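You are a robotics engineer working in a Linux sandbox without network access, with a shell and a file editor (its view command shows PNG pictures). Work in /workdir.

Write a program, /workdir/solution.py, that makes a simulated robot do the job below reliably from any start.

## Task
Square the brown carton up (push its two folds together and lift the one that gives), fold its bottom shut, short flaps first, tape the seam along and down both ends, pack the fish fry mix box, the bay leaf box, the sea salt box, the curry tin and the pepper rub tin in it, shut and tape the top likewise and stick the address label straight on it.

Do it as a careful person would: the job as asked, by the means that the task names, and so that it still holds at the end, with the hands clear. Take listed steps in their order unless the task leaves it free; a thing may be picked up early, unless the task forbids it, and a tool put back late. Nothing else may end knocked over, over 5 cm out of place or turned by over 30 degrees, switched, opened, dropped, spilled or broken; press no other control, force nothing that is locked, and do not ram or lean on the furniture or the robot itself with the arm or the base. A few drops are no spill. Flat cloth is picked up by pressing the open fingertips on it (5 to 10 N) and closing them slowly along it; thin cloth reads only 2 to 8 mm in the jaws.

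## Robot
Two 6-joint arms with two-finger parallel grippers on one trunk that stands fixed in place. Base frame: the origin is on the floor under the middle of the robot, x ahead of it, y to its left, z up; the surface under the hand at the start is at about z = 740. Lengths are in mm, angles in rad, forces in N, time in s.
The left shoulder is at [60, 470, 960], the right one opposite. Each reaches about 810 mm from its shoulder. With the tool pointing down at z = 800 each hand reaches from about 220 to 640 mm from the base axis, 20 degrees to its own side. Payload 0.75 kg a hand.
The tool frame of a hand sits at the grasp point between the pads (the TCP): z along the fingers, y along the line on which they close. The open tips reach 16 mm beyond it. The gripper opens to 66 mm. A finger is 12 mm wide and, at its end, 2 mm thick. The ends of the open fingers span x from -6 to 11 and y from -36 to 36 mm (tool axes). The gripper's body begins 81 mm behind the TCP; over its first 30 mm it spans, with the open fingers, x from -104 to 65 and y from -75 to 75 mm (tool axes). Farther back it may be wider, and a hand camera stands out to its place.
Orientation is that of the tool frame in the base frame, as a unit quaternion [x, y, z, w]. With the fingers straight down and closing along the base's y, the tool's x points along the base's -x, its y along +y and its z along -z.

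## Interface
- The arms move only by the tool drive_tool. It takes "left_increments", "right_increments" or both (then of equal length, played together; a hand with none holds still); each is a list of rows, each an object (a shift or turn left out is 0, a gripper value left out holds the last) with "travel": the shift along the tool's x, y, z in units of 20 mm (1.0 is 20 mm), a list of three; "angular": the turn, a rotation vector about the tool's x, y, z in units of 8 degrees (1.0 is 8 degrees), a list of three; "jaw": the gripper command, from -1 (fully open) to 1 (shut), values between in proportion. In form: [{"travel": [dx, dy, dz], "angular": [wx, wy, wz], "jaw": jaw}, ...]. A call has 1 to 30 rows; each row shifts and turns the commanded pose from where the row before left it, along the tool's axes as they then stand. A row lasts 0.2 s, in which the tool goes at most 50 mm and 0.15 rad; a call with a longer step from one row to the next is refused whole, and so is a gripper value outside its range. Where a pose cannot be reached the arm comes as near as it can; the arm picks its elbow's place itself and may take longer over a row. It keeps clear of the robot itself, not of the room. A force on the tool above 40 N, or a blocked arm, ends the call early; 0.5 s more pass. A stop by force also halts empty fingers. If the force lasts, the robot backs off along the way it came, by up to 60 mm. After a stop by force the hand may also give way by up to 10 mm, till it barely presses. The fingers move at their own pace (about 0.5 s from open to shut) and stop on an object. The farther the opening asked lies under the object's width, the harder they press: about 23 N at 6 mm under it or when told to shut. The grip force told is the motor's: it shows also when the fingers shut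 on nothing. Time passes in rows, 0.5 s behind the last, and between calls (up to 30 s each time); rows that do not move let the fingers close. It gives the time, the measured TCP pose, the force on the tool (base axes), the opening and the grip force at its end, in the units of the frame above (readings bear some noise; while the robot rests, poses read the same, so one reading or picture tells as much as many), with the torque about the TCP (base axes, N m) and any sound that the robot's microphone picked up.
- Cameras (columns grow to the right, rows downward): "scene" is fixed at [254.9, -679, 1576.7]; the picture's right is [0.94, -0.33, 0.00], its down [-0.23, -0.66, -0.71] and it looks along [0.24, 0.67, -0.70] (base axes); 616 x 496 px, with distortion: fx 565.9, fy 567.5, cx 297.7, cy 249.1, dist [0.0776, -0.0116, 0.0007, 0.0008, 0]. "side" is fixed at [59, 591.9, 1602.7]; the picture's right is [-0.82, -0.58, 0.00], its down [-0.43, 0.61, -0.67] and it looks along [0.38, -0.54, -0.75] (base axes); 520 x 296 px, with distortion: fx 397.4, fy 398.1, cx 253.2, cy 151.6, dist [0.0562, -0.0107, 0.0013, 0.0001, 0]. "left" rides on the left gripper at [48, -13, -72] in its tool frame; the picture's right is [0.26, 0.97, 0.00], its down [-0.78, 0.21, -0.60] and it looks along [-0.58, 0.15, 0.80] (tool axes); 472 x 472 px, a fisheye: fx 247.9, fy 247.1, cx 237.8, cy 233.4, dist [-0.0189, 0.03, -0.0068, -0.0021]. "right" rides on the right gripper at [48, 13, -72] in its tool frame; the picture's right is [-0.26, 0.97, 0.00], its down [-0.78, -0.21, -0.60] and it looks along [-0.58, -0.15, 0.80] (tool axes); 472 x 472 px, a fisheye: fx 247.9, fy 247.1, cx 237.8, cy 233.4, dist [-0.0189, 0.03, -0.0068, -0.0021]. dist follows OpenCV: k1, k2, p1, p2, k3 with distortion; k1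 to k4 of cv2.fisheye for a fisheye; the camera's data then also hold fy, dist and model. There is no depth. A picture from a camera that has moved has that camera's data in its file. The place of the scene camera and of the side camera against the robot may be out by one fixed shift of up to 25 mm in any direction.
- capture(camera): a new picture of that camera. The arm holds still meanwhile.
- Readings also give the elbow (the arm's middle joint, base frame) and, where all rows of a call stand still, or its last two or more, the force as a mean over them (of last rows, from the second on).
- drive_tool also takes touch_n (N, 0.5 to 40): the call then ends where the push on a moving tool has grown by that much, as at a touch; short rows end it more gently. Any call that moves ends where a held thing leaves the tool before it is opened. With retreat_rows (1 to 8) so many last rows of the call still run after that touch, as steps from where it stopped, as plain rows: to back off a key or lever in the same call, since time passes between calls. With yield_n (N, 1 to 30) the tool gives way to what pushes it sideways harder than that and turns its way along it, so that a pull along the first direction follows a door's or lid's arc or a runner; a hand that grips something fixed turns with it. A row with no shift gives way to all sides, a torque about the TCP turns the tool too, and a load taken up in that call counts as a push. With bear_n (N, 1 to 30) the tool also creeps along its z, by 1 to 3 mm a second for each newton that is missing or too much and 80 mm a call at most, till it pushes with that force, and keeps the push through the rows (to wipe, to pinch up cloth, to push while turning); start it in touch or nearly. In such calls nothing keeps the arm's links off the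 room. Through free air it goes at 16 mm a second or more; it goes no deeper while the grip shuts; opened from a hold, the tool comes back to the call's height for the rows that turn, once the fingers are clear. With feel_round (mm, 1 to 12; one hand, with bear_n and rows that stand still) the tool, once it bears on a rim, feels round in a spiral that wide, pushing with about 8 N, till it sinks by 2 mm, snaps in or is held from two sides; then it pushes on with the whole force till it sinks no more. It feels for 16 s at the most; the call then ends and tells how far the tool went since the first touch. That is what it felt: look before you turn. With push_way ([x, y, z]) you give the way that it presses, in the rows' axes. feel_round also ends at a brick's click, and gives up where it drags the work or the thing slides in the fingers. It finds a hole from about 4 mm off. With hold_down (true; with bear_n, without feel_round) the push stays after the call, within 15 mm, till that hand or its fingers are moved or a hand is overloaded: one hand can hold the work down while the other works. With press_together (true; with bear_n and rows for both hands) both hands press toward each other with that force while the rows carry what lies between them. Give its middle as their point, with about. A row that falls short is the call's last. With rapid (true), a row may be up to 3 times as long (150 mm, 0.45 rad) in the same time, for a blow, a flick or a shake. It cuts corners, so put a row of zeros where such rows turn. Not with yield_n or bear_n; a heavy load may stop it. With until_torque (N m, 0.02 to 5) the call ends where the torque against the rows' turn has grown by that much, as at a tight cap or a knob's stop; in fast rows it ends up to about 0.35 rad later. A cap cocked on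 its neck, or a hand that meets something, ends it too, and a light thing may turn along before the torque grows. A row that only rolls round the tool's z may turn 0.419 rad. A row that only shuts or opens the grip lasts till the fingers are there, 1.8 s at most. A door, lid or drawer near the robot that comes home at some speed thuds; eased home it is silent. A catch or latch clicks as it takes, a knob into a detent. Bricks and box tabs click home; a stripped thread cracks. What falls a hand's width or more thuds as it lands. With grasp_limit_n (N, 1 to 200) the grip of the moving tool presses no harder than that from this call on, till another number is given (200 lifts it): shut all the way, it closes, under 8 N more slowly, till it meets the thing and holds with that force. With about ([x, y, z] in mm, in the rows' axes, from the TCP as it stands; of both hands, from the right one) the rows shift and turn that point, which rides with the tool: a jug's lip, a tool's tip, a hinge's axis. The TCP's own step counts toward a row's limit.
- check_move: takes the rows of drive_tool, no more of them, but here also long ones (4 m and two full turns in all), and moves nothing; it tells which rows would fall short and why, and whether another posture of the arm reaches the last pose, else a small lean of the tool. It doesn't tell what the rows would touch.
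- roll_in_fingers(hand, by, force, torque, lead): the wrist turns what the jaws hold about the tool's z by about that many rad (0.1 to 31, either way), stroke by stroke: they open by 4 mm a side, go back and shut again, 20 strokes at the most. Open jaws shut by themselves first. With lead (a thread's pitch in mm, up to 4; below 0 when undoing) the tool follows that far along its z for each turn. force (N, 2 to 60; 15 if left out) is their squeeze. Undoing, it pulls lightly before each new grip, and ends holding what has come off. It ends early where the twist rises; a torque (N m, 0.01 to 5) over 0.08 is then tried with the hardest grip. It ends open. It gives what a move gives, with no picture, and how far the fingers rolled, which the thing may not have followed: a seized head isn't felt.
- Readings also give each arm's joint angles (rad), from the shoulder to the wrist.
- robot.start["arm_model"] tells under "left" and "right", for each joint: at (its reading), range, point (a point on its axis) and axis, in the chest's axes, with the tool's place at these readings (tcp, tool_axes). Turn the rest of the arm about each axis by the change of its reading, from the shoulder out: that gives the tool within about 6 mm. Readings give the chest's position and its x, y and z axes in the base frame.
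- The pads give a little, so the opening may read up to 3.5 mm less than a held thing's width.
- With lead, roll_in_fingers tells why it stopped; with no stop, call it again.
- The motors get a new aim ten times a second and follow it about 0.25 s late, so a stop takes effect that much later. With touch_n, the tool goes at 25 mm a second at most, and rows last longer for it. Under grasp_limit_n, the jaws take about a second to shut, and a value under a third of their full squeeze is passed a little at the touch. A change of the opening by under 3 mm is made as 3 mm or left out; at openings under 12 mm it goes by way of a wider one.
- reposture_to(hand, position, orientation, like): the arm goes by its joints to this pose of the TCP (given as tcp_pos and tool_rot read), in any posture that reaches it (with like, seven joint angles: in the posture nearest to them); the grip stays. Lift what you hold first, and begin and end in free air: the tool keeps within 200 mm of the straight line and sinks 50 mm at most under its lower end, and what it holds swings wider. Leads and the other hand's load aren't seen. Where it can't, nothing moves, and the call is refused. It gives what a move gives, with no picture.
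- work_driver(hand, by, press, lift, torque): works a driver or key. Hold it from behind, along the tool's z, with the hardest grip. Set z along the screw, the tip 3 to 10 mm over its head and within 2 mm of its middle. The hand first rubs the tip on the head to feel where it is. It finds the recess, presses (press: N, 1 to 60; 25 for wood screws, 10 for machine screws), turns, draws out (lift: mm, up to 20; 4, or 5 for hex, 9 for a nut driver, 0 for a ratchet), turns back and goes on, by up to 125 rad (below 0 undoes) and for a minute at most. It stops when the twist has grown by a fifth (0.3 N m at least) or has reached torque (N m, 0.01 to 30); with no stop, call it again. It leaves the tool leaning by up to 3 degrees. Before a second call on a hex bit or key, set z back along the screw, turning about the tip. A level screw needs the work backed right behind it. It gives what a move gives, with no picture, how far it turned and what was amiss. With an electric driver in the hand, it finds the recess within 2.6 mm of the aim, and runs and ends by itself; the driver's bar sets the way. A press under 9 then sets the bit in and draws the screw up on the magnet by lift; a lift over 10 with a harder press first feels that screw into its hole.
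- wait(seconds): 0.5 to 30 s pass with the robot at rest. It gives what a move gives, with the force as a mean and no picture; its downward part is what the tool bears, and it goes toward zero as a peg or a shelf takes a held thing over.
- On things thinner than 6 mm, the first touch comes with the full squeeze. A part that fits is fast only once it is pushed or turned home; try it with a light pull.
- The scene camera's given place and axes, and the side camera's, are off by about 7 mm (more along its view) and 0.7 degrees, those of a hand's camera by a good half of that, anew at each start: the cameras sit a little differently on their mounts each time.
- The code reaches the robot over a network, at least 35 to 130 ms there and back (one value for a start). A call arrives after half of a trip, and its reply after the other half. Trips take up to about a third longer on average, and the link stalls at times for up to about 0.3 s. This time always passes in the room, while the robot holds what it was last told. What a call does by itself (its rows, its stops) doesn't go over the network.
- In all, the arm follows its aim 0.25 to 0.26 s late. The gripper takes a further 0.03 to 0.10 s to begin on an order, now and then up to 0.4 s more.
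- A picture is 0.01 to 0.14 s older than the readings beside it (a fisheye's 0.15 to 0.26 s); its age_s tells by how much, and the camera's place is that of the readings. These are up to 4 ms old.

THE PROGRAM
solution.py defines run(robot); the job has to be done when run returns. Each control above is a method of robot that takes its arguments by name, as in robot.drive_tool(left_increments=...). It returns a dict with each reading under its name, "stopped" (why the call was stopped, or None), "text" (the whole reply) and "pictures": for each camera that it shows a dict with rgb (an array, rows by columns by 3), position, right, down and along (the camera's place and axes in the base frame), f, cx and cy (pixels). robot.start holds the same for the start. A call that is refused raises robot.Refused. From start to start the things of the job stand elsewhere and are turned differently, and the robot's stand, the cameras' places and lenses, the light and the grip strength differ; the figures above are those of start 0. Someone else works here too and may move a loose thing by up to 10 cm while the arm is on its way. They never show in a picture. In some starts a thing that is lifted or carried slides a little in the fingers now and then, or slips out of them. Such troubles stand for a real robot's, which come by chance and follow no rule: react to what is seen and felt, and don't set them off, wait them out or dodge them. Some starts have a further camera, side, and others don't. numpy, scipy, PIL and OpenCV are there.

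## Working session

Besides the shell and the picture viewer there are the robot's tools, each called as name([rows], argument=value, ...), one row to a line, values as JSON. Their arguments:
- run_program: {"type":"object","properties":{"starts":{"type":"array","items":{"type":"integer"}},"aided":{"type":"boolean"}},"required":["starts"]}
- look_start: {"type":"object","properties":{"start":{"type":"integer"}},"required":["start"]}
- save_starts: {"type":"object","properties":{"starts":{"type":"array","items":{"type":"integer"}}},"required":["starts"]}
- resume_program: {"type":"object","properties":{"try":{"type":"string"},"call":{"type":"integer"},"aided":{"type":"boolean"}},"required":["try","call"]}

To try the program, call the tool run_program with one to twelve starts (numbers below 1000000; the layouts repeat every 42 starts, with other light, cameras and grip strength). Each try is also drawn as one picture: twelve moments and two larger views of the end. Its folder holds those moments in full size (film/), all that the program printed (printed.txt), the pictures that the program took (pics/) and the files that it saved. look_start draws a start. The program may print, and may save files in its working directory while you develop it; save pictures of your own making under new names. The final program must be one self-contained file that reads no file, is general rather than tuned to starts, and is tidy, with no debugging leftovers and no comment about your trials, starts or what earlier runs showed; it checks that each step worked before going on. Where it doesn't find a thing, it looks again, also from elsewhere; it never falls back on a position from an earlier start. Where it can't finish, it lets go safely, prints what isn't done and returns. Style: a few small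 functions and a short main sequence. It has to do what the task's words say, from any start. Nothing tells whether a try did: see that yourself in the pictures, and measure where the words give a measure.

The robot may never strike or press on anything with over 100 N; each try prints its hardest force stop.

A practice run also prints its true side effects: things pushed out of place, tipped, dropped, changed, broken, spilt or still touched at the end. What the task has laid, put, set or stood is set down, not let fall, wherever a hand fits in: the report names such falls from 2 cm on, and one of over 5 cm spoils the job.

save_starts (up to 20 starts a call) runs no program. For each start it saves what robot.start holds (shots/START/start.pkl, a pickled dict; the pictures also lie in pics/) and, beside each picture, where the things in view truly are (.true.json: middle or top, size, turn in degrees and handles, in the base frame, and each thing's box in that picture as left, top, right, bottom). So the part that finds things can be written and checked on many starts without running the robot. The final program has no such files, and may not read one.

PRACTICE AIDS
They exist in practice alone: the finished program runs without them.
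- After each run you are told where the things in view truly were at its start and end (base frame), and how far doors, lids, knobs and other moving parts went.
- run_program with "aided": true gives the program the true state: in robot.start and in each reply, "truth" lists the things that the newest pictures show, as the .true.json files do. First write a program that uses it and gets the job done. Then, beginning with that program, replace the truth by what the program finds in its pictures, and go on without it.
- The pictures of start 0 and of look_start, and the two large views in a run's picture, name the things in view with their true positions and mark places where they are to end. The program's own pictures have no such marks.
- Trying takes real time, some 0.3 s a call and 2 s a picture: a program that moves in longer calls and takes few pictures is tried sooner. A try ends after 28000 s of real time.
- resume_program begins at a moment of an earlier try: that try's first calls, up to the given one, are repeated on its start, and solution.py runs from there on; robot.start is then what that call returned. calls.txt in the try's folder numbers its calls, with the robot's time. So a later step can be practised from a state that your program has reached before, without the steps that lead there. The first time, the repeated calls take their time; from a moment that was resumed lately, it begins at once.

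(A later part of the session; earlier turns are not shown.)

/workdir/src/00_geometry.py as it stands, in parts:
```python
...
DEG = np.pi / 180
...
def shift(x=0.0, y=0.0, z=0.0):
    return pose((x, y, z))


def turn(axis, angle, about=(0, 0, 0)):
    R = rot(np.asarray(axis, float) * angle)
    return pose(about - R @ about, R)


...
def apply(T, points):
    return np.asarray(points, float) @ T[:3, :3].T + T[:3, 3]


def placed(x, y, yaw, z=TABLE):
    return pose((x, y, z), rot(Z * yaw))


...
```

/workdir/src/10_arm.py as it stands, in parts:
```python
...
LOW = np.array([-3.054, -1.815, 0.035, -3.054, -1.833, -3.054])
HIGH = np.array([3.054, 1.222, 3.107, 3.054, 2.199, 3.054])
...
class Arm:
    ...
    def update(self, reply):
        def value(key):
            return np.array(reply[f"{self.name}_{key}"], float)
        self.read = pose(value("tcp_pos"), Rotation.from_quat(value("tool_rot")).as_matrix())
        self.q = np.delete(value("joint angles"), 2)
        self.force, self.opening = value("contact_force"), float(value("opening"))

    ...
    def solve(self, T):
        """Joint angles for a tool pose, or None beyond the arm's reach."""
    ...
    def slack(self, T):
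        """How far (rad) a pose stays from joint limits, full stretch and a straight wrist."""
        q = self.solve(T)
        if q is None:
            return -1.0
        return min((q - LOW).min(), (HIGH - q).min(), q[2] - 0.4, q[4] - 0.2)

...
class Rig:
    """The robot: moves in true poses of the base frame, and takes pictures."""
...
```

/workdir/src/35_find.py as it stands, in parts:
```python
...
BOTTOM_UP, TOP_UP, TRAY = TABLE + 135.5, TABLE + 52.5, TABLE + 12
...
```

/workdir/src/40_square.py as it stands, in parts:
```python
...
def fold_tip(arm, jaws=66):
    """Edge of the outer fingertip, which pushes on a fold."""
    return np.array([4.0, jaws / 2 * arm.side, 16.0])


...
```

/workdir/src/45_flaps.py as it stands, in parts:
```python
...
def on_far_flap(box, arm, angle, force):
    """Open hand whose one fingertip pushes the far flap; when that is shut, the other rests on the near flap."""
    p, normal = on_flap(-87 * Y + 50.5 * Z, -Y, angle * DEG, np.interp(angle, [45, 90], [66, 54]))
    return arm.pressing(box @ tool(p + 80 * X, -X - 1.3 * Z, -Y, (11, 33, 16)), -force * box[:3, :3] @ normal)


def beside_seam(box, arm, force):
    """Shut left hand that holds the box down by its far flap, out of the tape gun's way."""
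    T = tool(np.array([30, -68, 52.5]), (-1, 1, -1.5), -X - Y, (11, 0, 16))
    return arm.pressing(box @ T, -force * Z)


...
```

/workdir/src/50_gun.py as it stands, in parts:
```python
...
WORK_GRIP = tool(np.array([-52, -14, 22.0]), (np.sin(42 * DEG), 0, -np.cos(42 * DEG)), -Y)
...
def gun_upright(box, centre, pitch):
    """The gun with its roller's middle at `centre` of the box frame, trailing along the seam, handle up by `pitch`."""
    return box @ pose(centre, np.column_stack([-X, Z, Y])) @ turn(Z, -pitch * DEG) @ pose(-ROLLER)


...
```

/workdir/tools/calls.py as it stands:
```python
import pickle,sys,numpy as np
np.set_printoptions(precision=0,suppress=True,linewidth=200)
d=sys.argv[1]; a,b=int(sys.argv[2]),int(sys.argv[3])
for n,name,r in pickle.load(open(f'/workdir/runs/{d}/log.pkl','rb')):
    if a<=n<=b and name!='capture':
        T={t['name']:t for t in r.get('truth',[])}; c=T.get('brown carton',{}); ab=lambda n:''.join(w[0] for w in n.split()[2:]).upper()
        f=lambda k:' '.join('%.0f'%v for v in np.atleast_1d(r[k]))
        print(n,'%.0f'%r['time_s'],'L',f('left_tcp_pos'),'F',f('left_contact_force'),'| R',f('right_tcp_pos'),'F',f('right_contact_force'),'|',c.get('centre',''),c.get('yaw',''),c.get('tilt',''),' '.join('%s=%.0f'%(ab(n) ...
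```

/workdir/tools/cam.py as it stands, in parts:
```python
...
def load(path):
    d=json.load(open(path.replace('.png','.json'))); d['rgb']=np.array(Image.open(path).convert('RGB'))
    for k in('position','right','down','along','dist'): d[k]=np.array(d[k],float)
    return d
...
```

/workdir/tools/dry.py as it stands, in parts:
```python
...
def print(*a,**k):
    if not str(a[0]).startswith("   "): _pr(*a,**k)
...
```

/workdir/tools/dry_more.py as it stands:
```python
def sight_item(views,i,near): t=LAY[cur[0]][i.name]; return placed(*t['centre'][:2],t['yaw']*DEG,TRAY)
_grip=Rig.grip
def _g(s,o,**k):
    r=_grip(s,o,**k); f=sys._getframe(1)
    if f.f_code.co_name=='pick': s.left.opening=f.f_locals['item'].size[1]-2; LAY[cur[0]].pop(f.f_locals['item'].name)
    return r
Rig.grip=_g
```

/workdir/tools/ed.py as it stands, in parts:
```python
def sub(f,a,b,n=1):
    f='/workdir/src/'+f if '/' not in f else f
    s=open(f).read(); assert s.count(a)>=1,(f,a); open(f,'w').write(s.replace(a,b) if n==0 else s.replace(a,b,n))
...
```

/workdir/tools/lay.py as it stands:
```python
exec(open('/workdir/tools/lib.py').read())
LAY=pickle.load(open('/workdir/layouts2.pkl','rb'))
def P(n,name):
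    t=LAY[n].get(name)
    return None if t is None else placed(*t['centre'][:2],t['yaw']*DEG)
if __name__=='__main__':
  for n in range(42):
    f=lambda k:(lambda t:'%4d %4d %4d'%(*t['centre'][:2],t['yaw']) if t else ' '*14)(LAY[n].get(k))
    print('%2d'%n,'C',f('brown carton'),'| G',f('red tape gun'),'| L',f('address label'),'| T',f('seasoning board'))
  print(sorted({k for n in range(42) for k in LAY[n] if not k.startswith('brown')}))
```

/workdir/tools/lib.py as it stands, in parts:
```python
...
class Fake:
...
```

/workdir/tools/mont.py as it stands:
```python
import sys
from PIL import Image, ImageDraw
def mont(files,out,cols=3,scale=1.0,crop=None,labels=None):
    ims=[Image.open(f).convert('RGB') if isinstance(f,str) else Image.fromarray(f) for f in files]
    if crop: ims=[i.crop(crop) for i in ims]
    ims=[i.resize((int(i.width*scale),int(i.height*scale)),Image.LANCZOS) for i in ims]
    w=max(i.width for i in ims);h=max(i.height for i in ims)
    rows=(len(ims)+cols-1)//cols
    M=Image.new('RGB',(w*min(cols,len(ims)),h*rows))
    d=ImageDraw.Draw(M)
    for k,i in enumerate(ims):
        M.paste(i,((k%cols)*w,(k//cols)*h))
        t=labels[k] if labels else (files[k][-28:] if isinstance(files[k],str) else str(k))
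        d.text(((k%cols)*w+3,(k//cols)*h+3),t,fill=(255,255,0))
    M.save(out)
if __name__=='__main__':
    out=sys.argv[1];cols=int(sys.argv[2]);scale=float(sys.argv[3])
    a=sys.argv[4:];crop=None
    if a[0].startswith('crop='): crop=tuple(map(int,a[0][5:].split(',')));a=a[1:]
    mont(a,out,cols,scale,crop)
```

```bash
cd /workdir && cat src/40_square.py; cat tools/dry.py | head -50
```

```text
# ---------------------------------------------------------------- squaring the carton up
# Flat frame: origin on the table midway between the folds, x toward the right fold, y toward the top flaps.

LONG, SHORT, GRIP_LINE = 240.0, 170.0, -8.0


def fold_tip(arm, jaws=66):
    """Edge of the outer fingertip, which pushes on a fold."""
    return np.array([4.0, jaws / 2 * arm.side, 16.0])


def at_folds(rig, frame, span, heights, leans, tilts, force=0.0, jaws=66):
    """Goals for the outer fingertips on a frame's x axis, with the hands leaning outward and tilted toward its y."""
    goals = {}
    for arm, z, lean, tilt in zip(rig.arms, *np.broadcast_arrays(heights, leans, tilts, (0, 0))[:3]):
        s, c = arm.side * np.sin(lean * DEG), np.cos(lean * DEG)
        T = tool(np.array([-arm.side * span / 2, 0, z]), (s, 0, -c), -np.array([c, 0, s]), fold_tip(arm, jaws))
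        T = frame @ T @ turn(Y, tilt * DEG, fold_tip(arm, jaws) - 7 * np.sign(tilt) * X)
        goals[arm] = arm.pressing(T, force * arm.side * frame[:3, 0])
    return goals


def span_at(opening):
    """Distance between the fingertips in the two folds when the walls stand open by an angle."""
    return 2 + np.hypot(LONG + SHORT * np.cos(opening * DEG), SHORT * np.sin(opening * DEG))


def fold_span(rig):
    left, right = (apply(arm.pose, fold_tip(arm)) for arm in rig.arms)
    return np.linalg.norm(left - right)


def tilts_for(frame):
    """The more the carton lies askew, the more the hands tilt to keep their wrists bent."""
    return np.multiply((0.6, -0.3), yaw_of(frame) / DEG + 90)


def feel_table(rig, line):
    """Set the fingertips on the table beside the folds. Returns the heights that they read there."""
    def beside(z):
        return at_folds(rig, line @ shift(2), 428, z, 18, tilts_for(line))

    rig.swing(beside(120), {arm: 66 for arm in rig.arms})
    rig.move(beside(35))
    rig.settle(beside(35), 3)
    check_still(rig, FLAT, line @ shift(y=-GRIP_LINE), rig.arms)
    rig.move({arm: arm.pressing(T, -6 * Z, apply(T, fold_tip(arm))) for arm, T in beside(0).items()}, 25)
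    heights = [apply(arm.pose - T, fold_tip(arm))[2] for arm, T in beside(0.7).items()]
    print("   table", np.round(heights, 1), [arm.force[2] for arm in rig.arms])
    return np.clip(heights, -6, 6)


def clear_of_stand(line, spot):
    """The first place on the way to a spot at which no corner of the carton lies under the robot's stand."""
    way = [between(line, spot, t) for t in np.linspace(0, 1, 11)]
    return next((T for T in way if apply(T, ((-205, -128, 0), (205, -128, 0)))[:, 0].min() > 192), spot)


def crack_open(rig, line, clear):
    """Push the two folds together at the height of their creases, slide the carton to a clear place
    and lift the right fold. Returns the push that it takes."""
    def squeezing(t, span, force, heights, leans=18):
        frame = between(line, clear, t)
        return at_folds(rig, frame, span, heights, leans, tilts_for(frame), force)

    creases = feel_table(rig, line) + (3.5, 9.0)
    rig.move(squeezing(0, 418, 0, creases), 40)
    rig.settle(squeezing(0, 418, 0, creases), 0.7)
    most = min(15, *(58 / gap(squeezing(0, 408, 1, 0)[arm], T)[0] for arm, T in squeezing(0, 408, 0, 0).items()))
    rig.move(squeezing(0, 408, most, creases), 40)
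    flat_span = fold_span(rig)
    rig.move(squeezing(0, 408, most, (5, 33), (21, 18)), 50)
    rig.move(path([squeezing(t, 408, 10, (10, 35), (24, 18)) for t in (0.25, 0.5, 0.75, 1)]), 50)
    for force in min(most, 10) + np.array([0, 3, 6]):
        if fold_span(rig) > 370:
            rig.move(squeezing(1, 408, force, (16, 56), (31, 23)), 50)
        if 370 < fold_span(rig) < flat_span - 2.5:
            return force
    rig.move(path([squeezing(1, 400, 0, 16), squeezing(1, 425, 0, 20), squeezing(1, 425, 0, 120)]), 80)
    raise Failed("the carton has not opened")


def stand_up(rig, line, spot, push):
    """Roll the opening carton upright between its folds, bottom up, and bend it so far past square that it stays square."""
    def rising(t, roll, z, opening, lean, force):
        frame = between(line, spot @ shift(y=-25), t)
        tilts = tilts_for(frame) - np.interp(roll, [60, 90], [0, 8])
        return at_folds(rig, frame @ shift(z=z) @ turn(X, -roll * DEG), span_at(opening), 0, lean, tilts, force)

    def upright(t, opening, force):
        frame = spot @ shift(0, 25 * t - 25, 182) @ turn(Z, 40 * t * DEG) @ turn(X, -90 * DEG)
        goals = at_folds(rig, frame, span_at(opening), 0, (90 - 22 * t, 90 + 22 * t), -12 - 14 * t, force, 14)
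        return {**goals, rig.right: shift(z=-26 * t) @ goals[rig.right]}

    slide = [at_folds(rig, T, 407, (22, 58), (31, 23), tilts_for(T), push - 1)
             for T in (between(line, spot, 0.3), between(line, spot, 0.6))]
    steps = ((0.8, 0, 85, 28, 50, 7), (1, 0, 125, 34, 75, 6), (1, 0, 150, 40, 90, 5.5), (1, 22, 175, 44, 90, 5),
             (1, 45, 190, 48, 90, 5), (1, 68, 190, 53, 90, 4.5), (1, 90, 185, 58, 90, 4))
    rig.move(path(slide), 70)
    rig.move(path([rising(*step) for step in steps]), 110)
    rig.move(path([upright(t, 60 + 12 * t, 4) for t in np.linspace(0, 1, 6)]), 100, {arm: 14 for arm in rig.arms})
    rig.move(path([upright(1, opening, 2.5) for opening in np.linspace(78, 132, 7)]), 90)
    rig.move(path([upright(1, opening, 0) for opening in (120, 105, 90, 75, 60)]), 80)
    rig.move({arm: shift(z=1020 - arm.goal[2, 3]) @ arm.goal @ shift(z=-30) for arm in rig.arms})
import os; os.environ['OMP_NUM_THREADS']=os.environ['OPENBLAS_NUM_THREADS']='1'
# dry run over all layouts: slack per function
import sys,io,contextlib
exec(open('/workdir/tools/lay.py').read().split("if __name__")[0]); exec(open('/workdir/tools/clear.py').read())
class Dry:
    Refused=RuntimeError
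    def __init__(s,n): s.start=Fake(n).start; s.n=0; s.t=0
def Bag(): return SimpleNamespace(gun_places=[], unpacked=list(ITEMS), places={})
SL={}; HIT={}; WHY={}; HP=hand_pts(66)[::5]; cur=[0]; KO={}
def play(s,aims,openings=None,**o):
    f=sys._getframe(1)
    while f.f_code.co_name in('move','swing','settle','grip','lift','go','<lambda>','views_from','looks','find','find_box','close_in','reach_box'): f=f.f_back
    for arm,way in aims.items():
        key=f.f_code.co_name+':%d'%f.f_lineno+arm.name[0].upper(); qs=[arm.solve(T) for T in [arm.aim]+way]
        v=min(arm.slack(T) for T in way)
        if all(q is not None for q in qs) and np.abs(np.diff(qs,axis=0)).max()>.6: v=min(v,-0.5)
        if v<0.15:
            q=arm.solve(min(way,key=arm.slack)); WHY[key,cur[0]]='far' if q is None else ['-1','-2','-3','-4','-5','-6','+1','+2','+3','+4','+5','+6','elb','wr'][np.argmin(np.r_[q-LOW,HIGH-q,q[2]-.4,q[4]-.2])]
        SL.setdefault(key,{}); SL[key][cur[0]]=min(v,SL[key].get(cur[0],9))
        c=min(min(np.maximum(p[:,0]-172,p[:,2]-836).min(),p[p.shape[0]//2:,2].min()-740) for p in [apply(T,HP) for T in way[::2]])
        KO.setdefault(key,{}); KO[key][cur[0]]=min(c,KO[key].get(cur[0],999))
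        for nm,t in LAY[cur[0]].items():
            if (nm.endswith(('box','tin','board','tray')) and not key.startswith(('pick',)) and not key.startswith('_g:4L')) or nm=='address label' and 'label' not in key:
                h=np.array(t['size'])/2; O=placed(*t['centre'][:2],t['yaw']*DEG,t['centre'][2]); lo,hi=(-h,h) if nm!='address label' else ((-66,-57,-75),(66,105,0))
                for T in way[::2]+way[-1:]:
                    if np.linalg.norm((T-O)[:3,3])<380:
                        c=sd_box(apply(T,HP),O,lo,hi).min()
                        if c<10: HIT.setdefault(key,{}); HIT[key][cur[0],nm[:6]]=min(round(c),HIT[key].get((cur[0],nm[:6]),99))
        if BOX[0] and sys._getframe(1).f_code.co_name=='swing':
            Q=hand_pts(max(arm.opening,22))[::4]
            if key.startswith('set_in') and arm.name=='left': Q=np.vstack([Q,apply(inv(item_grip(f.f_locals['item'],f.f_locals['slot'])),item_shape(f.f_locals['item']).points[::4])])
            if key.startswith(('tape_seam','lay_gun')) and arm.name=='right': Q=np.vstack([Q,apply(inv(WORK_GRIP),np.vstack([GUN.points[::9],ROLLER+(0,0,29),ROLLER-(0,0,29)]))])
            c=min(sd_box(apply(T,Q),*b).min() for T in way for b in BOX[0].values())
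            if c<12: HIT.setdefault(key,{}); HIT[key][cur[0],'BOX']=min(round(c),HIT[key].get((cur[0],'BOX'),99))
        arm.aim=arm.read=way[-1]; arm.q=qs[-1] if qs[-1] is not None else arm.q
        if openings and arm in openings: arm.opening=max(openings[arm],22); arm.shut=openings[arm]==0
    s.robot.t+=0.2*len(way)+0.7
    s.sounds+=['rip']+['snap']*(f.f_code.co_name=='cut')
    if 'touch_n' in o: arm.aim=arm.read=shift(z=15)@arm.aim
    return 'touch_n' in o
Rig.play=play; Rig.note=lambda s,r:None; Rig.rest=lambda s:None; Rig.look=lambda s,c:None; Dry.wait=lambda s,**k:None
BOX=[None]
def lying(views,shape,g,*a):
    n=shape.name[4:]
    if n=='tape gun' and not hasattr(lying,'seen'): lying.seen=1; return g@placed(*np.random.uniform(-40,40,2),np.random.uniform(-25,25)*DEG,0)
    if n=='address label' and abs(g[2,3]-740)<1: return P(cur[0],n)
    if n=='box' and CARRIED: CARRIED.pop(); return placed(g[0,3]+8,g[1,3]+6,yaw_of(g)-4.5*DEG,g[2,3])
    return g
CARRIED=[]; _carry=carry_box
def carry_box(*a): _carry(*a); CARRIED.append(1)
```

```bash
cd /workdir && cat > /tmp/lw.py <<'EOF'
import pickle,glob,sys,re
for d in sorted(glob.glob('/workdir/runs/10[1-4]_*')):
    try: log=pickle.load(open(d+'/log.pkl','rb')); out=open(d+'/out.txt').read()
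    except Exception: continue
    m=re.search(r'CHECKPOINT 1 .*call (\d+)',out)
    if not m: continue
    n1=int(m[1]); v=[]
    for n,name,r in log:
        if n1-14<=n<=n1 and name=='drive_tool':
            t={t['name']:t for t in r.get('truth',[])}.get('brown carton left wall')
            if t: v.append(round(t['now']))
    print(d[14:],n1,v[-8:])
EOF
python3 /tmp/lw.py | cut -c1-150; sed -n 1,30p runs/104_start12/out.txt | cut -c1-180
```

```text
101_start112 138 [16, 18, 63, 77, 135, 92, 92, 92]
101_start122 99 [18, 23, 60, 75, 135, 92, 92, 92]
101_start152 118 [18, 21, 60, 74, 134, 91, 91, 91]
101_start155 98 [17, 20, 62, 75, 135, 91, 91, 91]
101_start45 126 [10, 24, 61, 75, 135, 92, 92, 92]
101_start96 93 [13, 22, 61, 76, 135, 92, 92, 92]
102_start112 105 [16, 19, 62, 74, 135, 92, 92, 92]
102_start47 164 [21, 57, 70, 134, 91, 91, 91, 91]
102_start49 104 [19, 22, 58, 74, 134, 91, 91, 91]
102_start50 210 [17, 58, 71, 133, 90, 90, 90, 90]
102_start60 146 [16, 19, 61, 74, 135, 91, 91, 91]
102_start66 105 [19, 60, 70, 135, 92, 92, 92, 92]
102_start77 172 [16, 21, 56, 70, 133, 90, 90, 90]
103_start0 107 [16, 23, 60, 76, 135, 92, 92, 92]
103_start2 103 [18, 23, 61, 74, 135, 92, 92, 92]
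103_start4 101 [17, 19, 60, 75, 135, 91, 91, 91]
103_start6 101 [15, 19, 62, 79, 135, 92, 92, 92]
103_start9 105 [18, 21, 60, 70, 135, 92, 92, 92]
104_start10 97 [16, 20, 60, 73, 135, 91, 91, 91]
104_start105 106 [22, 60, 72, 135, 91, 91, 91, 91]
104_start11 106 [17, 21, 60, 75, 135, 92, 92, 92]
104_start12 106 [22, 57, 74, 129, 85, 65, 65, 65]
104_start2 101 [18, 23, 61, 75, 135, 92, 92, 92]
104_start4 108 [20, 60, 74, 135, 92, 92, 92, 92]
   sights [8, 9] [0.6 0.6 0.7]
offset [-0.1 -1.9  0. ] yaw -0.3 first guess off [25.9 65.7]
45 tape gun (313 -305 0)->(357 -259 -16) q[0.48, 0.73, 0.7] err [ 0 -4 -3]
48 tape gun (357 -259 -16)->(355 -258 -16) q[0.71, 0.73, 0.71] err [-2 -3 -3]
== CHECKPOINT 0 looking round call 48 t 68.2
55 tape gun (355 -258 -16)->(357 -260 -14) q[0.74, 0.73, 0.76] err [ 0 -5 -1]
58 tape gun (357 -260 -14)->(358 -258 -14) q[1.11, 1.11, 1.06] err [ 1 -3 -1]
61 tape gun (358 -258 -14)->(355 -257 -13) q[0.8, 0.8, 0.77] err [-2 -2  0]
73 tape gun (425 -465 -35)->(423 -464 -36) q[0.74, 0.75, 0.75] err [ -3 -11  -2]
   still the flat carton 0.31 0.3 2
   table [0.1 0.5] [np.float64(19.2), np.float64(17.5)]
102 box (365 -100 95)->(305 -108 86) q[0.37, 0.32, 0.38] err [-27 -29   9] C [263.9, -25.9, 876.0] -103.0 90 BBF=-6 FBF=-3 LBF=11 LW=65
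106 box (305 -108 86)->(330 -100 74) q[0.35, 0.38, 0.4] err [ -1 -21  -3] C [263.9, -25.9, 876.0] -103.0 90 BBF=-6 FBF=-3 LBF=11 LW=65 RTF=-1
== CHECKPOINT 1 squaring the carton up call 106 t 161.7
110 box (330 -100 74)->(325 -101 77) q[0.41, 0.39, 0.43] err [ -7 -22   1] C [263.9, -25.9, 876.0] -103.0 90 BBF=-6 FBF=-3 LBF=11 LW=65
114 box (325 -101 77)->(328 -101 75) q[0.38, 0.39, 0.39] err [ -4 -22  -2] C [263.9, -25.9, 876.0] -103.0 90 BBF=-6 FBF=-3 FTF=1 LBF=11 LW=65
   still the box 0.39 0.34 51
125 box (365 -100 95)->(340 -134 98) q[0.46, 0.38, 0.45] err [-14 -39  -4] C [268.9, -73.9, 876.0] -78.0 90 BBF=-6 FBF=-3 LBF=11 LW=63
129 box (340 -134 98)->(349 -137 105) q[0.37, 0.43, 0.44] err [ -5 -43   3] C [268.9, -73.9, 876.0] -78.0 90 BBF=-6 FBF=-3 LBF=11 LW=63
   still the box 0.3 0.33 52
140 box (365 -100 95)->(375 -129 96) q[0.47, 0.43, 0.47] err [  3 -29  -2] C [288.9, -74.9, 876.0] -81.0 90 BBF=-6 FBF=-3 LBF=11 LW=64
144 box (375 -129 96)->(377 -131 98) q[0.4, 0.37, 0.38] err [  5 -31  -1] C [288.9, -74.9, 876.0] -81.0 90 BBF=-6 FBF=-3 LBF=11 LW=64
   still the box 0.16 0.38 58
Trouble in folding the short bottom flaps: the box has been moved
148 ! in crease>place_box>carry_box>reach_box>check_still>check_still C [288.9, -77.9, 876.0] -81.0 90 FBF=-3 LBF=11 LW=64 RTF=-1
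157 box (377 -131 98)->(372 -134 97) q[0.42, 0.43, 0.36] err [  0 -31  -1] C [288.9, -77.9, 876.0] -81.0 90 BBF=-6 FBF=-3 LBF=11 LW=64
   still the box 0.25 0.33 58
Trouble in folding the short bottom flaps: the box has been moved
161 ! in crease>place_box>carry_box>reach_box>check_still>check_still C [288.9, -80.9, 876.0] -81.0 90 FBF=-3 LBF=11 LW=64 RTF=-1
170 box (372 -134 97)->(374 -136 97) q[0.43, 0.44, 0.47] err [  2 -30  -1] C [288.9, -81.9, 876.0] -81.0 90 BBF=-6 FBF=-3 LBF=11 LW=64
```

```bash
cd /workdir && python3 tools/calls.py runs/104_start12 88 99 2>/dev/null | cut -c1-200; echo; python3 tools/calls.py runs/104_start105 94 100 2>/dev/null | cut -c1-200; ls runs/104_start12/pics | sed -n 1,400p | awk -F_ '$1>=90 && $1<=103' | grep png | tr '\n' ' '; ls runs/104_start12/film
```

```text
091_left.png 092_right.png 097_left.png 098_right.png 00_0s.png
01_51s.png
02_107s.png
03_150s.png
04_208s.png
05_287s.png
06_403s.png
07_621s.png
08_727s.png
09_850s.png
10_1049s.png
11_1217s.png
```

```bash
cd /workdir && cat > tools/calls2.py <<'EOF'
# calls2.py run a b : per call carton pose, wall angle, hands
import pickle,sys,numpy as np
d='/workdir/runs/'+sys.argv[1]; a,b=int(sys.argv[2]),int(sys.argv[3])
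for n,name,r in pickle.load(open(d+'/log.pkl','rb')):
    if a<=n<=b and name=='drive_tool':
        T={t['name']:t for t in r.get('truth',[])}; c=T.get('brown carton',{}); I=lambda k:np.round(r[k]).astype(int).tolist()
        print(n,'t%.0f'%r['time_s'],'C',c.get('centre'),c.get('yaw'),c.get('tilt'),'LW',T.get('brown carton left wall',{}).get('now'),'L',I('left_tcp_pos'),I('left_contact_force'),I('left_opening'),'R',I('right_tcp_pos'),I('right_contact_force'),I('right_opening'),r.get('heard') or '',(r.get('stopped') or '')[:30])
EOF
python3 tools/calls2.py 104_start12 92 99 | cut -c1-200; echo; python3 tools/calls2.py 104_start105 95 100 | cut -c1-200; echo; python3 tools/calls2.py 103_start0 95 100 | cut -c1-200
```

```text
92 t135 C [350.0, 23.0, 743.0] -82.0 1 LW 17.5 L [340, 122, 782] [6, 3, -7] 66 R [384, -236, 827] [8, -6, -2] 66  
93 t136 C [364.0, 5.0, 750.0] -87.0 4 LW 21.9 L [360, 104, 796] [-7, 14, 1] 66 R [379, -256, 829] [7, -5, -2] 66  
94 t142 C [302.0, -26.0, 869.0] -114.0 72 LW 57.3 L [385, 107, 931] [-5, 6, 3] 66 R [388, -304, 929] [-3, -4, -1] 66  
95 t145 C [289.0, -75.0, 874.0] -84.0 82 LW 73.8 L [285, 62, 939] [-2, 10, 8] 15 R [496, -245, 914] [-8, -5, 4] 14  
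96 t147 C [304.0, -130.0, 873.0] -105.0 81 LW 128.7 L [341, 11, 939] [-6, 16, 10] 19 R [458, -201, 904] [10, -8, -4] 14  
97 t150 C [248.0, -77.0, 864.0] -104.0 67 LW 84.9 L [268, 66, 926] [5, -5, -2] 14 R [504, -253, 911] [-8, 0, 1] 14  
98 t151 C [264.0, -24.0, 876.0] -103.0 90 LW 64.9 L [249, 93, 1025] [0, 1, -3] 14 R [509, -282, 1034] [0, 1, -5] 14  
99 t157 C [264.0, -24.0, 876.0] -103.0 90 LW 64.9 L [295, 84, 1128] [-5, 7, -6] 66 R [293, -274, 1142] [6, 2, 4] 66  

95 t148 C [332.0, -80.0, 876.0] -81.0 87 LW 71.9 L [305, 43, 929] [0, 5, 3] 14 R [523, -232, 882] [-11, -4, 2] 14  
96 t150 C [349.0, -156.0, 876.0] -95.0 90 LW 134.8 L [346, -17, 924] [-6, 8, 2] 14 R [473, -175, 874] [12, 1, -4] 14  
97 t152 C [325.0, -110.0, 876.0] -84.0 90 LW 91.4 L [291, 48, 919] [6, -6, -3] 14 R [533, -242, 882] [-12, -2, 2] 14  
98 t154 C [325.0, -110.0, 876.0] -84.0 90 LW 91.4 L [279, 76, 1019] [-1, -1, -4] 14 R [549, -268, 1000] [-1, 1, -4] 14  
99 t160 C [325.0, -110.0, 876.0] -84.0 90 LW 91.4 L [344, 76, 1125] [-5, 7, -6] 66 R [351, -277, 1127] [6, 1, 4] 66  

95 t136 C [371.0, -10.0, 742.0] -66.0 0 LW 2.0 L [332, 74, 770] [-17, 26, 3] 66 R [469, -250, 773] [-2, -19, 3] 66  
96 t137 C [373.0, -13.0, 742.0] -66.0 0 LW 7.2 L [335, 72, 770] [0, 10, 4] 66 R [469, -253, 789] [6, -18, -5] 66  
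97 t139 C [369.0, -12.0, 744.0] -66.0 1 LW 16.5 L [330, 77, 780] [5, 2, -7] 66 R [465, -251, 814] [4, -10, -4] 66  
98 t140 C [402.0, -15.0, 752.0] -79.0 5 LW 22.6 L [381, 81, 795] [-10, 14, 3] 66 R [441, -267, 820] [10, -5, -3] 66  
99 t146 C [359.0, -34.0, 870.0] -114.0 62 LW 59.6 L [422, 95, 925] [-5, 6, 2] 66 R [412, -292, 916] [-3, -4, 0] 66  
100 t149 C [327.0, -89.0, 889.0] -82.0 90 LW 76.2 L [314, 49, 920] [2, -1, -4] 15 R [526, -233, 891] [-13, -3, 1] 14  
```

View /workdir/runs/104_start12/film/03_150s.png

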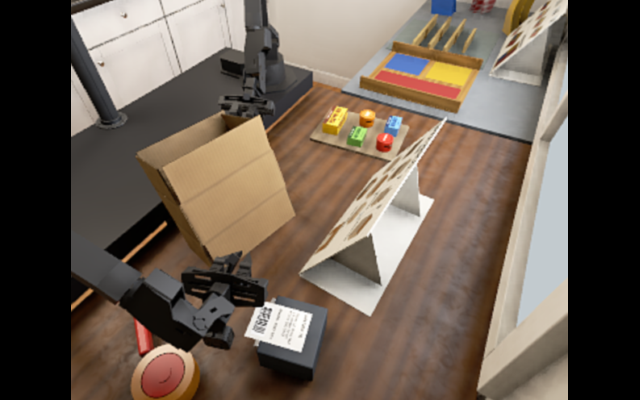

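```bash
cd /workdir && cat > /tmp/tip.py <<'EOF'
import sys,re
exec(open('/workdir/tools/lib.py').read())
for d in sorted(glob.glob('/workdir/runs/10[1-4]_*')):
    try: log=pickle.load(open(d+'/log.pkl','rb')); out=open(d+'/out.txt').read()
    except Exception: continue
    m=re.search(r'CHECKPOINT 1 .*call (\d+)',out)
    if not m: continue
    n1=int(m[1]); st=pickle.load(open(d+'/state_%d.pkl'%n1,'rb')); arms=[]
    for k in('left','right'):
        a=object.__new__(Arm); a.__dict__.update(st['arms'][k]); arms.append(a)
    rows=[]
    for n,name,r in log:
        if n1-22<=n<=n1 and name=='drive_tool':
            T={t['name']:t for t in r.get('truth',[])}; w=T.get('brown carton left wall'); c=T.get('brown carton')
            if not w or not c: continue
            for a in arms: a.update(r)
            rows.append((w['now'],c['centre'][2],c['tilt'],*[apply(a.pose,fold_tip(a,a.opening))[2] for a in arms],arms[0].opening))
    k=int(np.argmax([r[0] for r in rows]))
    print('%-12s x%.0f'%(d[14:],st['job']['spot'][0]),' | '.join('w%3.0f z%.0f t%2.0f L%.0f R%.0f o%.0f'%rows[j] for j in (k-2,k-1,k)))
EOF
python3 /tmp/tip.py | cut -c1-170 | head -30
```

```text
101_start112 x415 w 63 z872 t62 L925 R924 o66 | w 77 z892 t90 L916 R896 o14 | w135 z888 t95 L921 R885 o14
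101_start122 x415 w 60 z877 t78 L928 R925 o66 | w 75 z876 t87 L927 R898 o14 | w135 z876 t90 L922 R888 o13
101_start152 x415 w 60 z889 t88 L926 R922 o66 | w 74 z876 t89 L921 R895 o14 | w134 z877 t90 L922 R887 o14
101_start155 x415 w 62 z894 t93 L924 R924 o66 | w 75 z877 t88 L916 R896 o14 | w135 z878 t91 L919 R890 o14
101_start45  x369 w 61 z882 t81 L929 R926 o66 | w 75 z876 t87 L927 R899 o15 | w135 z876 t90 L926 R890 o14
101_start96  x365 w 61 z890 t89 L922 R926 o66 | w 76 z876 t88 L914 R899 o13 | w135 z877 t90 L917 R892 o13
102_start112 x415 w 62 z880 t79 L929 R922 o66 | w 74 z876 t85 L929 R897 o14 | w135 z876 t90 L925 R887 o14
102_start47  x415 w 57 z880 t81 L929 R923 o66 | w 70 z876 t86 L930 R898 o14 | w134 z876 t90 L928 R887 o14
102_start49  x415 w 58 z880 t80 L927 R926 o66 | w 74 z876 t87 L929 R899 o15 | w134 z876 t90 L922 R891 o15
102_start50  x415 w 58 z885 t85 L929 R922 o66 | w 71 z876 t87 L927 R896 o14 | w133 z876 t90 L927 R885 o14
102_start60  x415 w 61 z881 t81 L929 R924 o66 | w 74 z876 t87 L929 R897 o14 | w135 z876 t90 L925 R889 o14
102_start66  x415 w 60 z875 t77 L928 R923 o66 | w 70 z875 t85 L930 R896 o15 | w135 z876 t90 L925 R887 o14
102_start77  x415 w 56 z888 t88 L929 R924 o66 | w 70 z876 t88 L928 R896 o14 | w133 z876 t90 L928 R886 o14
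103_start0   x415 w 60 z870 t62 L926 R925 o66 | w 76 z889 t90 L916 R896 o15 | w135 z885 t92 L921 R890 o14
103_start2   x415 w 61 z879 t80 L929 R922 o66 | w 74 z876 t86 L929 R898 o14 | w135 z876 t90 L924 R887 o14
103_start4   x415 w 60 z883 t83 L928 R923 o66 | w 75 z876 t86 L928 R898 o14 | w135 z876 t90 L920 R889 o14
103_start6   x415 w 62 z877 t77 L930 R927 o66 | w 79 z870 t75 L926 R899 o15 | w135 z876 t90 L925 R889 o14
103_start9   x415 w 60 z875 t76 L928 R925 o66 | w 70 z874 t83 L929 R900 o15 | w135 z876 t90 L924 R889 o14
104_start10  x415 w 60 z885 t84 L927 R927 o66 | w 73 z876 t86 L927 R900 o14 | w135 z876 t90 L923 R890 o13
104_start105 x415 w 60 z882 t82 L929 R925 o66 | w 72 z876 t87 L929 R898 o14 | w135 z876 t90 L925 R889 o14
104_start11  x415 w 60 z880 t81 L928 R924 o66 | w 75 z876 t86 L928 R899 o14 | w135 z876 t90 L924 R889 o14
104_start12  x365 w 57 z869 t72 L927 R926 o66 | w 74 z874 t82 L933 R900 o15 | w129 z873 t81 L932 R891 o19
104_start2   x415 w 61 z877 t78 L928 R921 o66 | w 75 z876 t86 L928 R898 o15 | w135 z876 t90 L924 R887 o14
104_start4   x415 w 60 z876 t78 L927 R924 o66 | w 74 z875 t86 L928 R898 o14 | w135 z876 t90 L920 R889 o14
```

```bash
cd /workdir && cat tools/ed.py | head -12; sed -n 50,90p tools/dry.py | cut -c1-260; python3 - <<'EOF'
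exec(open('/workdir/tools/ed.py').read())
sub('src/40_square.py',"frame = spot @ shift(0, 25 * t - 25, 182) @","frame = spot @ shift(0, 25 * t - 25, 182 - 13 * t) @")
EOF
time python3 tools/dry.py 12 3 21 19 35 8 38 26 2>&1 | cut -c1-250 | head -30
```

```text
def sub(f,a,b,n=1):
    f='/workdir/src/'+f if '/' not in f else f
    s=open(f).read(); assert s.count(a)>=1,(f,a); open(f,'w').write(s.replace(a,b) if n==0 else s.replace(a,b,n))
def cut(f,a,b,new=''):
    """replace from the start of a up to (not including) b; b None = to the end"""
    f='/workdir/src/'+f if '/' not in f else f
    s=open(f).read(); i=s.index(a); j=len(s) if b is None else s.index(b,i+1); open(f,'w').write(s[:i]+new+s[j:])
def carry_box(*a): _carry(*a); CARRIED.append(1)
_find_box=find_box
def find_box(rig,g,fl,arms=None):
    BOX[0]=carton_boxes(g,fl[:2],fl[2:],85*(g[2,3]>830)); return _find_box(rig,g,fl,arms)
def find_flat(rig,g):
    next(looks(rig,g[:3,3],rig.arms)); return P(cur[0],'brown carton')@shift(85)
def calibrate(rig,f): return f
def check_still(*a): pass
def check_flaps(rig,g,fl,r,arms): return find_box(rig,g,fl,arms)
def held(rig,arm,shape,H,spread): return H
SPANS=[410]
def fold_span(rig): return SPANS.pop() if SPANS else 403
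_pr=print
def print(*a,**k):
    if not str(a[0]).startswith("   "): _pr(*a,**k)
for _f in glob.glob('/workdir/tools/dry_more.py'): exec(open(_f).read())
N=[int(a) for a in sys.argv[1:]] or [n for n in range(42) if n!=18]
ERR={}
def one(n):
    cur[0]=n; np.random.seed(n); rig=Rig(Dry(n)); job=Bag()
    try:
        for name,step in STEPS: step(rig,job)
    except Failed as e: ERR.setdefault(name,[]).append((n,str(e)[4:]))
    return SL,KO,HIT,WHY,ERR,rig.robot.t
import multiprocessing as mp
with mp.get_context('fork').Pool(maxtasksperchild=1) as pool: R=pool.map(one,N,1)
for r in R:
    for D,d in zip((SL,KO,HIT),r):
        for k,v in d.items(): D.setdefault(k,{}).update(v)
    WHY.update(r[3])
    for k,v in r[4].items(): ERR.setdefault(k,[]).extend(v)
for k,v in ERR.items(): print(k,len(v),v[:3])
print('time',round(R[-1][-1]))
for k,v in SL.items():
    bad={n:'%.2f %s'%(x,WHY[k,n]) for n,x in sorted(v.items(),key=lambda t:t[1]) if x<0.15}; ko={n:round(float(x)) for n,x in sorted(KO[k].items(),key=lambda t:t[1]) if x<12}
    if bad or ko: print(k,len(bad),dict(list(bad.items())[:4]),'keep-out',len(ko),dict(list(ko.items())[:3]))
for k,v in HIT.items(): print('near',k,dict(sorted(v.items(),key=lambda t:t[1])[:3]))
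time 716
grasp_gun:39R 0 {} keep-out 1 {12: -4}
_g:4R 0 {} keep-out 1 {12: -4}
place_gun:56R 0 {} keep-out 1 {12: -2}
stand_up:106L 8 {12: '-0.00 wr', 3: '0.01 wr', 19: '0.13 wr', 21: '0.13 wr'} keep-out 0 {}
square_up:27L 2 {12: '0.04 wr', 3: '0.05 wr'} keep-out 0 {}
fold_flaps:68R 8 {12: '0.13 +6', 3: '0.13 +6', 19: '0.14 +6', 21: '0.14 +6'} keep-out 0 {}
peel_label:30R 1 {21: '0.14 elb'} keep-out 0 {}
near _g:4R {(3, 'addres'): 1, (8, 'addres'): 1, (12, 'addres'): 2}
near feel_table:49L {(3, 'pepper'): 10}
near carry_box:27R {(38, 'addres'): 3}
real	0m38.076s
user	1m9.458s
sys	0m0.282s
```

```bash
cd /workdir && cat > /tmp/spot.py <<'EOF'
exec(open('/workdir/tools/lay.py').read().split("if __name__")[0])
rig=Rig(Fake(0)); L,R=rig.arms
def gunpose(box,x,z,p,H): return gun_upright(box@placed(0,-5,-2*DEG,0),np.array([x,0,z]),p)@H
Hs=[WORK_GRIP]+[turn(ax,a*DEG,WORK_GRIP[:3,3])@WORK_GRIP for ax in(Y,Z) for a in(-9,9)]
def why(T):
    q=R.solve(T)
    return 'far' if q is None else ['-1','-2','-3','-4','-5','-6','+1','+2','+3','+4','+5','+6','elb','wr'][np.argmin(np.r_[q-LOW,HIGH-q,q[2]-.4,q[4]-.2])]
for z in(BOTTOM_UP,TOP_UP):
  for x,y,a in [(392,-115,143),(392,-138,143),(392,-138,148),(380,-138,143),(392,-155,143),(405,-138,143),(392,-138,138),(380,-125,147),(365,-138,143),(365,-115,143)]:
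    out=''
    B=[placed(x+dx,y+dy,(a+da)*DEG,z) for dx,dy,da in((0,0,0),(12,12,-6))]
    for box in B:
        for name,P in (('w1',[(-175,90,110),(-148,17,110),(-125,17,110)]),('roof',[(x_,60,90) for x_ in(-110,0,60,110)]),('w2',[(135,82,60),(150,65,35),(148,66,35),(148,17,35)]),('cut',[(175,15,45),(195,125,80),(195,165,80),(156,190,85)])):
            v=min((R.slack(gunpose(box,*p,H)),why(gunpose(box,*p,H))) for p in P for H in Hs); out+=' %s %5.2f%-3s'%(name,*v)
        left=min(L.slack(T) for T in [beside_seam(box,L,9),shift(z=60)@beside_seam(box,L,0),shift(z=75)@on_far_flap(box,L,0,0),on_far_flap(box,L,0,0),on_far_flap(box,L,45,6),on_far_flap(box,L,90,10)])
        out+=' L %.2f |'%left
    print('B' if z>830 else 'T',x,y,a,out)
EOF
python3 /tmp/spot.py | cut -c1-200
```

```text
B 392 -115 143  w1 -1.00far roof  0.28wr  w2  0.49elb cut  0.12elb L 0.52 | w1  0.25elb roof  0.29wr  w2 -1.00far cut -1.00far L 0.49 |
B 392 -138 143  w1 -0.15elb roof  0.28wr  w2  0.63+5  cut  0.33elb L 0.54 | w1  0.27elb roof  0.29wr  w2  0.18elb cut -1.00far L 0.49 |
B 392 -138 148  w1 -1.00far roof  0.28wr  w2  0.67wr  cut  0.44elb L 0.46 | w1 -1.00far roof  0.28wr  w2  0.54elb cut  0.15elb L 0.54 |
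B 380 -138 143  w1  0.17elb roof  0.28wr  w2  0.61+5  cut  0.37elb L 0.52 | w1  0.40elb roof  0.28wr  w2  0.17elb cut -1.00far L 0.52 |
B 392 -155 143  w1 -0.08elb roof  0.28wr  w2  0.65+5  cut  0.44elb L 0.42 | w1  0.28elb roof  0.28wr  w2  0.40elb cut  0.13elb L 0.43 |
B 405 -138 143  w1 -1.00far roof  0.28wr  w2  0.65+2  cut  0.29elb L 0.51 | w1  0.08elb roof  0.29wr  w2  0.19elb cut -1.00far L 0.45 |
B 392 -138 138  w1  0.35elb roof  0.28wr  w2  0.40elb cut  0.16elb L 0.49 | w1  0.53elb roof  0.28wr  w2 -1.00far cut -1.00far L 0.41 |
B 380 -125 147  w1 -1.00far roof  0.28wr  w2  0.66+5  cut  0.37elb L 0.44 | w1  0.11elb roof  0.28wr  w2  0.34elb cut -0.05elb L 0.55 |
B 365 -138 143  w1  0.35elb roof  0.28wr  w2  0.58+5  cut  0.40elb L 0.48 | w1  0.52elb roof  0.28wr  w2  0.14elb cut -0.11elb L 0.54 |
B 365 -115 143  w1  0.32elb roof  0.28wr  w2  0.45elb cut  0.21elb L 0.46 | w1  0.51elb roof  0.28wr  w2 -1.00far cut -1.00far L 0.49 |
T 392 -115 143  w1  0.51elb roof  0.00wr  w2  0.47+2  cut  0.52wr  L 0.36 | w1  0.49wr  roof  0.02wr  w2  0.20elb cut  0.35+2  L 0.30 |
T 392 -138 143  w1  0.52elb roof  0.01wr  w2  0.55+2  cut  0.50wr  L 0.38 | w1  0.53wr  roof  0.02wr  w2  0.37+2  cut  0.46+2  L 0.35 |
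T 392 -138 148  w1  0.25elb roof -0.00wr  w2  0.55wr  cut  0.42wr  L 0.29 | w1  0.46elb roof  0.01wr  w2  0.49+2  cut  0.50wr  L 0.41 |
T 380 -138 143  w1  0.61wr  roof -0.00wr  w2  0.55+2  cut  0.52wr  L 0.35 | w1  0.51wr  roof  0.01wr  w2  0.36+2  cut  0.46+2  L 0.35 |
T 392 -155 143  w1  0.53elb roof -0.00wr  w2  0.61+2  cut  0.49wr  L 0.39 | w1  0.56wr  roof  0.00wr  w2  0.44+2  cut  0.53+2  L 0.34 |
T 405 -138 143  w1  0.41elb roof  0.00wr  w2  0.56+2  cut  0.48wr  L 0.41 | w1  0.55wr  roof  0.02wr  w2  0.37+2  cut  0.46+2  L 0.35 |
T 392 -138 138  w1  0.55wr  roof  0.00wr  w2  0.44+2  cut  0.53+2  L 0.39 | w1  0.44wr  roof  0.01wr  w2  0.03elb cut  0.30+2  L 0.29 |
T 380 -125 147  w1  0.43elb roof -0.00wr  w2  0.59+2  cut  0.47wr  L 0.26 | w1  0.56wr  roof  0.01wr  w2  0.42+2  cut  0.51+2  L 0.38 |
T 365 -138 143  w1  0.60wr  roof -0.01wr  w2  0.54+2  cut  0.56wr  L 0.32 | w1  0.50wr  roof -0.00wr  w2  0.36+2  cut  0.45+2  L 0.35 |
T 365 -115 143  w1  0.56wr  roof -0.00wr  w2  0.46+2  cut  0.55+2  L 0.30 | w1  0.46wr  roof  0.00wr  w2  0.16elb cut  0.34+2  L 0.30 |
```

```bash
cd /workdir && sed -i 's/^Hs=.*/Hs=[WORK_GRIP]/; s/for x,y,a in \[.*\]:/for x,y,a in [(392,-115,143),(392,-138,143),(375,-138,143),(375,-145,143),(375,-120,143)]:/; s/((0,0,0),(12,12,-6))/((-8,-8,5),(18,18,-9))/' /tmp/spot.py && python3 /tmp/spot.py | cut -c1-200; grep -h "flaps (90, 90, 90, 90)" -B1 runs/10[1-4]_*/out.txt | grep -o -- "->([0-9]* -[0-9]* [0-9]*) .*, [0-9]*\.0\]" | awk '{print $1,$2,$3,$NF}' | sort -k4,4 -k3,3n | tr '\n' ' ' | sed 's/->//g; s/\.0\]//g' | cut -c1-2500
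```

```text
B 392 -115 143  w1  0.18elb roof  0.52wr  w2  0.79+2  cut  0.66elb L 0.43 | w1  0.65elb roof  0.55wr  w2 -1.00far cut -1.00far L 0.45 |
B 392 -138 143  w1  0.21elb roof  0.52wr  w2  0.86+5  cut  0.76elb L 0.46 | w1  0.66elb roof  0.53wr  w2  0.29elb cut  0.19elb L 0.45 |
B 375 -138 143  w1  0.40elb roof  0.52wr  w2  0.83+5  cut  0.78elb L 0.42 | w1  0.73wr  roof  0.53wr  w2  0.28elb cut  0.23elb L 0.50 |
B 375 -145 143  w1  0.40elb roof  0.52wr  w2  0.83+5  cut  0.81elb L 0.43 | w1  0.74wr  roof  0.52wr  w2  0.37elb cut  0.30elb L 0.48 |
B 375 -120 143  w1  0.39elb roof  0.52wr  w2  0.80+2  cut  0.71elb L 0.40 | w1  0.70wr  roof  0.53wr  w2 -0.10elb cut -0.06elb L 0.46 |
T 392 -115 143  w1  0.60elb roof  0.25wr  w2  0.67+2  cut  0.64wr  L 0.25 | w1  0.56wr  roof  0.27wr  w2  0.25+2  cut  0.35+2  L 0.25 |
T 392 -138 143  w1  0.62elb roof  0.24wr  w2  0.70wr  cut  0.62wr  L 0.28 | w1  0.60wr  roof  0.26wr  w2  0.37+2  cut  0.46+2  L 0.30 |
T 375 -138 143  w1  0.73+2  roof  0.24wr  w2  0.72+2  cut  0.65wr  L 0.24 | w1  0.58wr  roof  0.25wr  w2  0.36+2  cut  0.45+2  L 0.30 |
T 375 -145 143  w1  0.73+2  roof  0.23wr  w2  0.74wr  cut  0.64wr  L 0.25 | w1  0.59wr  roof  0.25wr  w2  0.39+2  cut  0.48+2  L 0.32 |
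T 375 -120 143  w1  0.72+2  roof  0.24wr  w2  0.67+2  cut  0.66wr  L 0.22 | w1  0.55wr  roof  0.26wr  w2  0.28+2  cut  0.37+2  L 0.26 |
(375 -85 136) 792 (375 -89 136) 792 (399 -94 136) 792 (396 -88 137) 792 (401 -89 137) 792 (402 -96 137) 792 (403 -90 137) 792 (369 -100 138) 792 (378 -85 138) 792 (393 -99 138) 792 (395 -100 138) 792 (397 -99 138) 792 (398 -100 138) 792 (398 -97 138) 792 (398 -99 138) 792 (401 -100 138) 792 (403 -94 138) 792 (369 -109 139) 792 (378 -83 139) 792 (395 -102 139) 792 (396 -101 139) 792 (396 -107 139) 792 (396 -109 139) 792 (397 -106 139) 792 (397 -108 139) 792 (397 -109 139) 792 (398 -107 139) 792 (398 -107 139) 792 (398 -110 139) 792 (399 -109 139) 792 (400 -105 139) 792 (400 -84 139) 792 (400 -93 139) 792 (404 -82 139) 792 (404 -88 139) 792 (404 -90 139) 792 (405 -92 139) 792 (394 -110 140) 792 (395 -106 140) 792 (396 -107 140) 792 (397 -110 140) 792 (398 -105 140) 792 (403 -90 140) 792 (393 -110 141) 792 (397 -109 142) 792 (399 -104 142) 792 (394 -103 143) 792 (396 -114 143) 792 (394 -102 144) 792 (394 -110 144) 792 (393 -102 145) 792 (392 -109 146) 792 (395 -106 146) 792 (397 -96 146) 792 (396 -97 147) 792 (399 -108 148) 792 (377 -113 136) 876 (406 -124 136) 876 (371 -119 137) 876 (373 -131 137) 876 (379 -101 137) 876 (380 -100 137) 876 (380 -107 137) 876 (398 -133 137) 876 (399 -112 137) 876 (399 -122 137) 876 (400 -112 137) 876 (400 -116 137) 876 (402 -126 137) 876 (403 -127 137) 876 (407 -94 137) 876 (410 -105 137) 876 (410 -115 137) 876 (393 -123 138) 876 (396 -115 138) 876 (398 -117 138) 876 (398 -118 138) 876 (398 -126 138) 876 (399 -129 138) 876 (399 -130 138) 876 (400 -110 138) 876 (400 -113 138) 876 (400 -132 138) 876 (402 -123 138) 876 (402 -128 138) 876 (405 -102 138) 876 (406 -114 138) 876 (408 -113 138) 876 (391 -92 139) 876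 (394 -135 139) 876 (397 -123 139) 876 (397 -134 139) 876 (398 -128 139) 876 (398 -130 139) 876 (400 -129 139) 876 (401 -128 139) 876 (408 -114 139) 876 (394 -92 140) 876 (396 -131 140) 876 (399 -114 140) 876 (400 -119 140) 876 (408 -104 140) 876 (398 -123 141) 876 (399 -122 141) 876 (395 -117 142) 876 (425 -109 145) 876 
```

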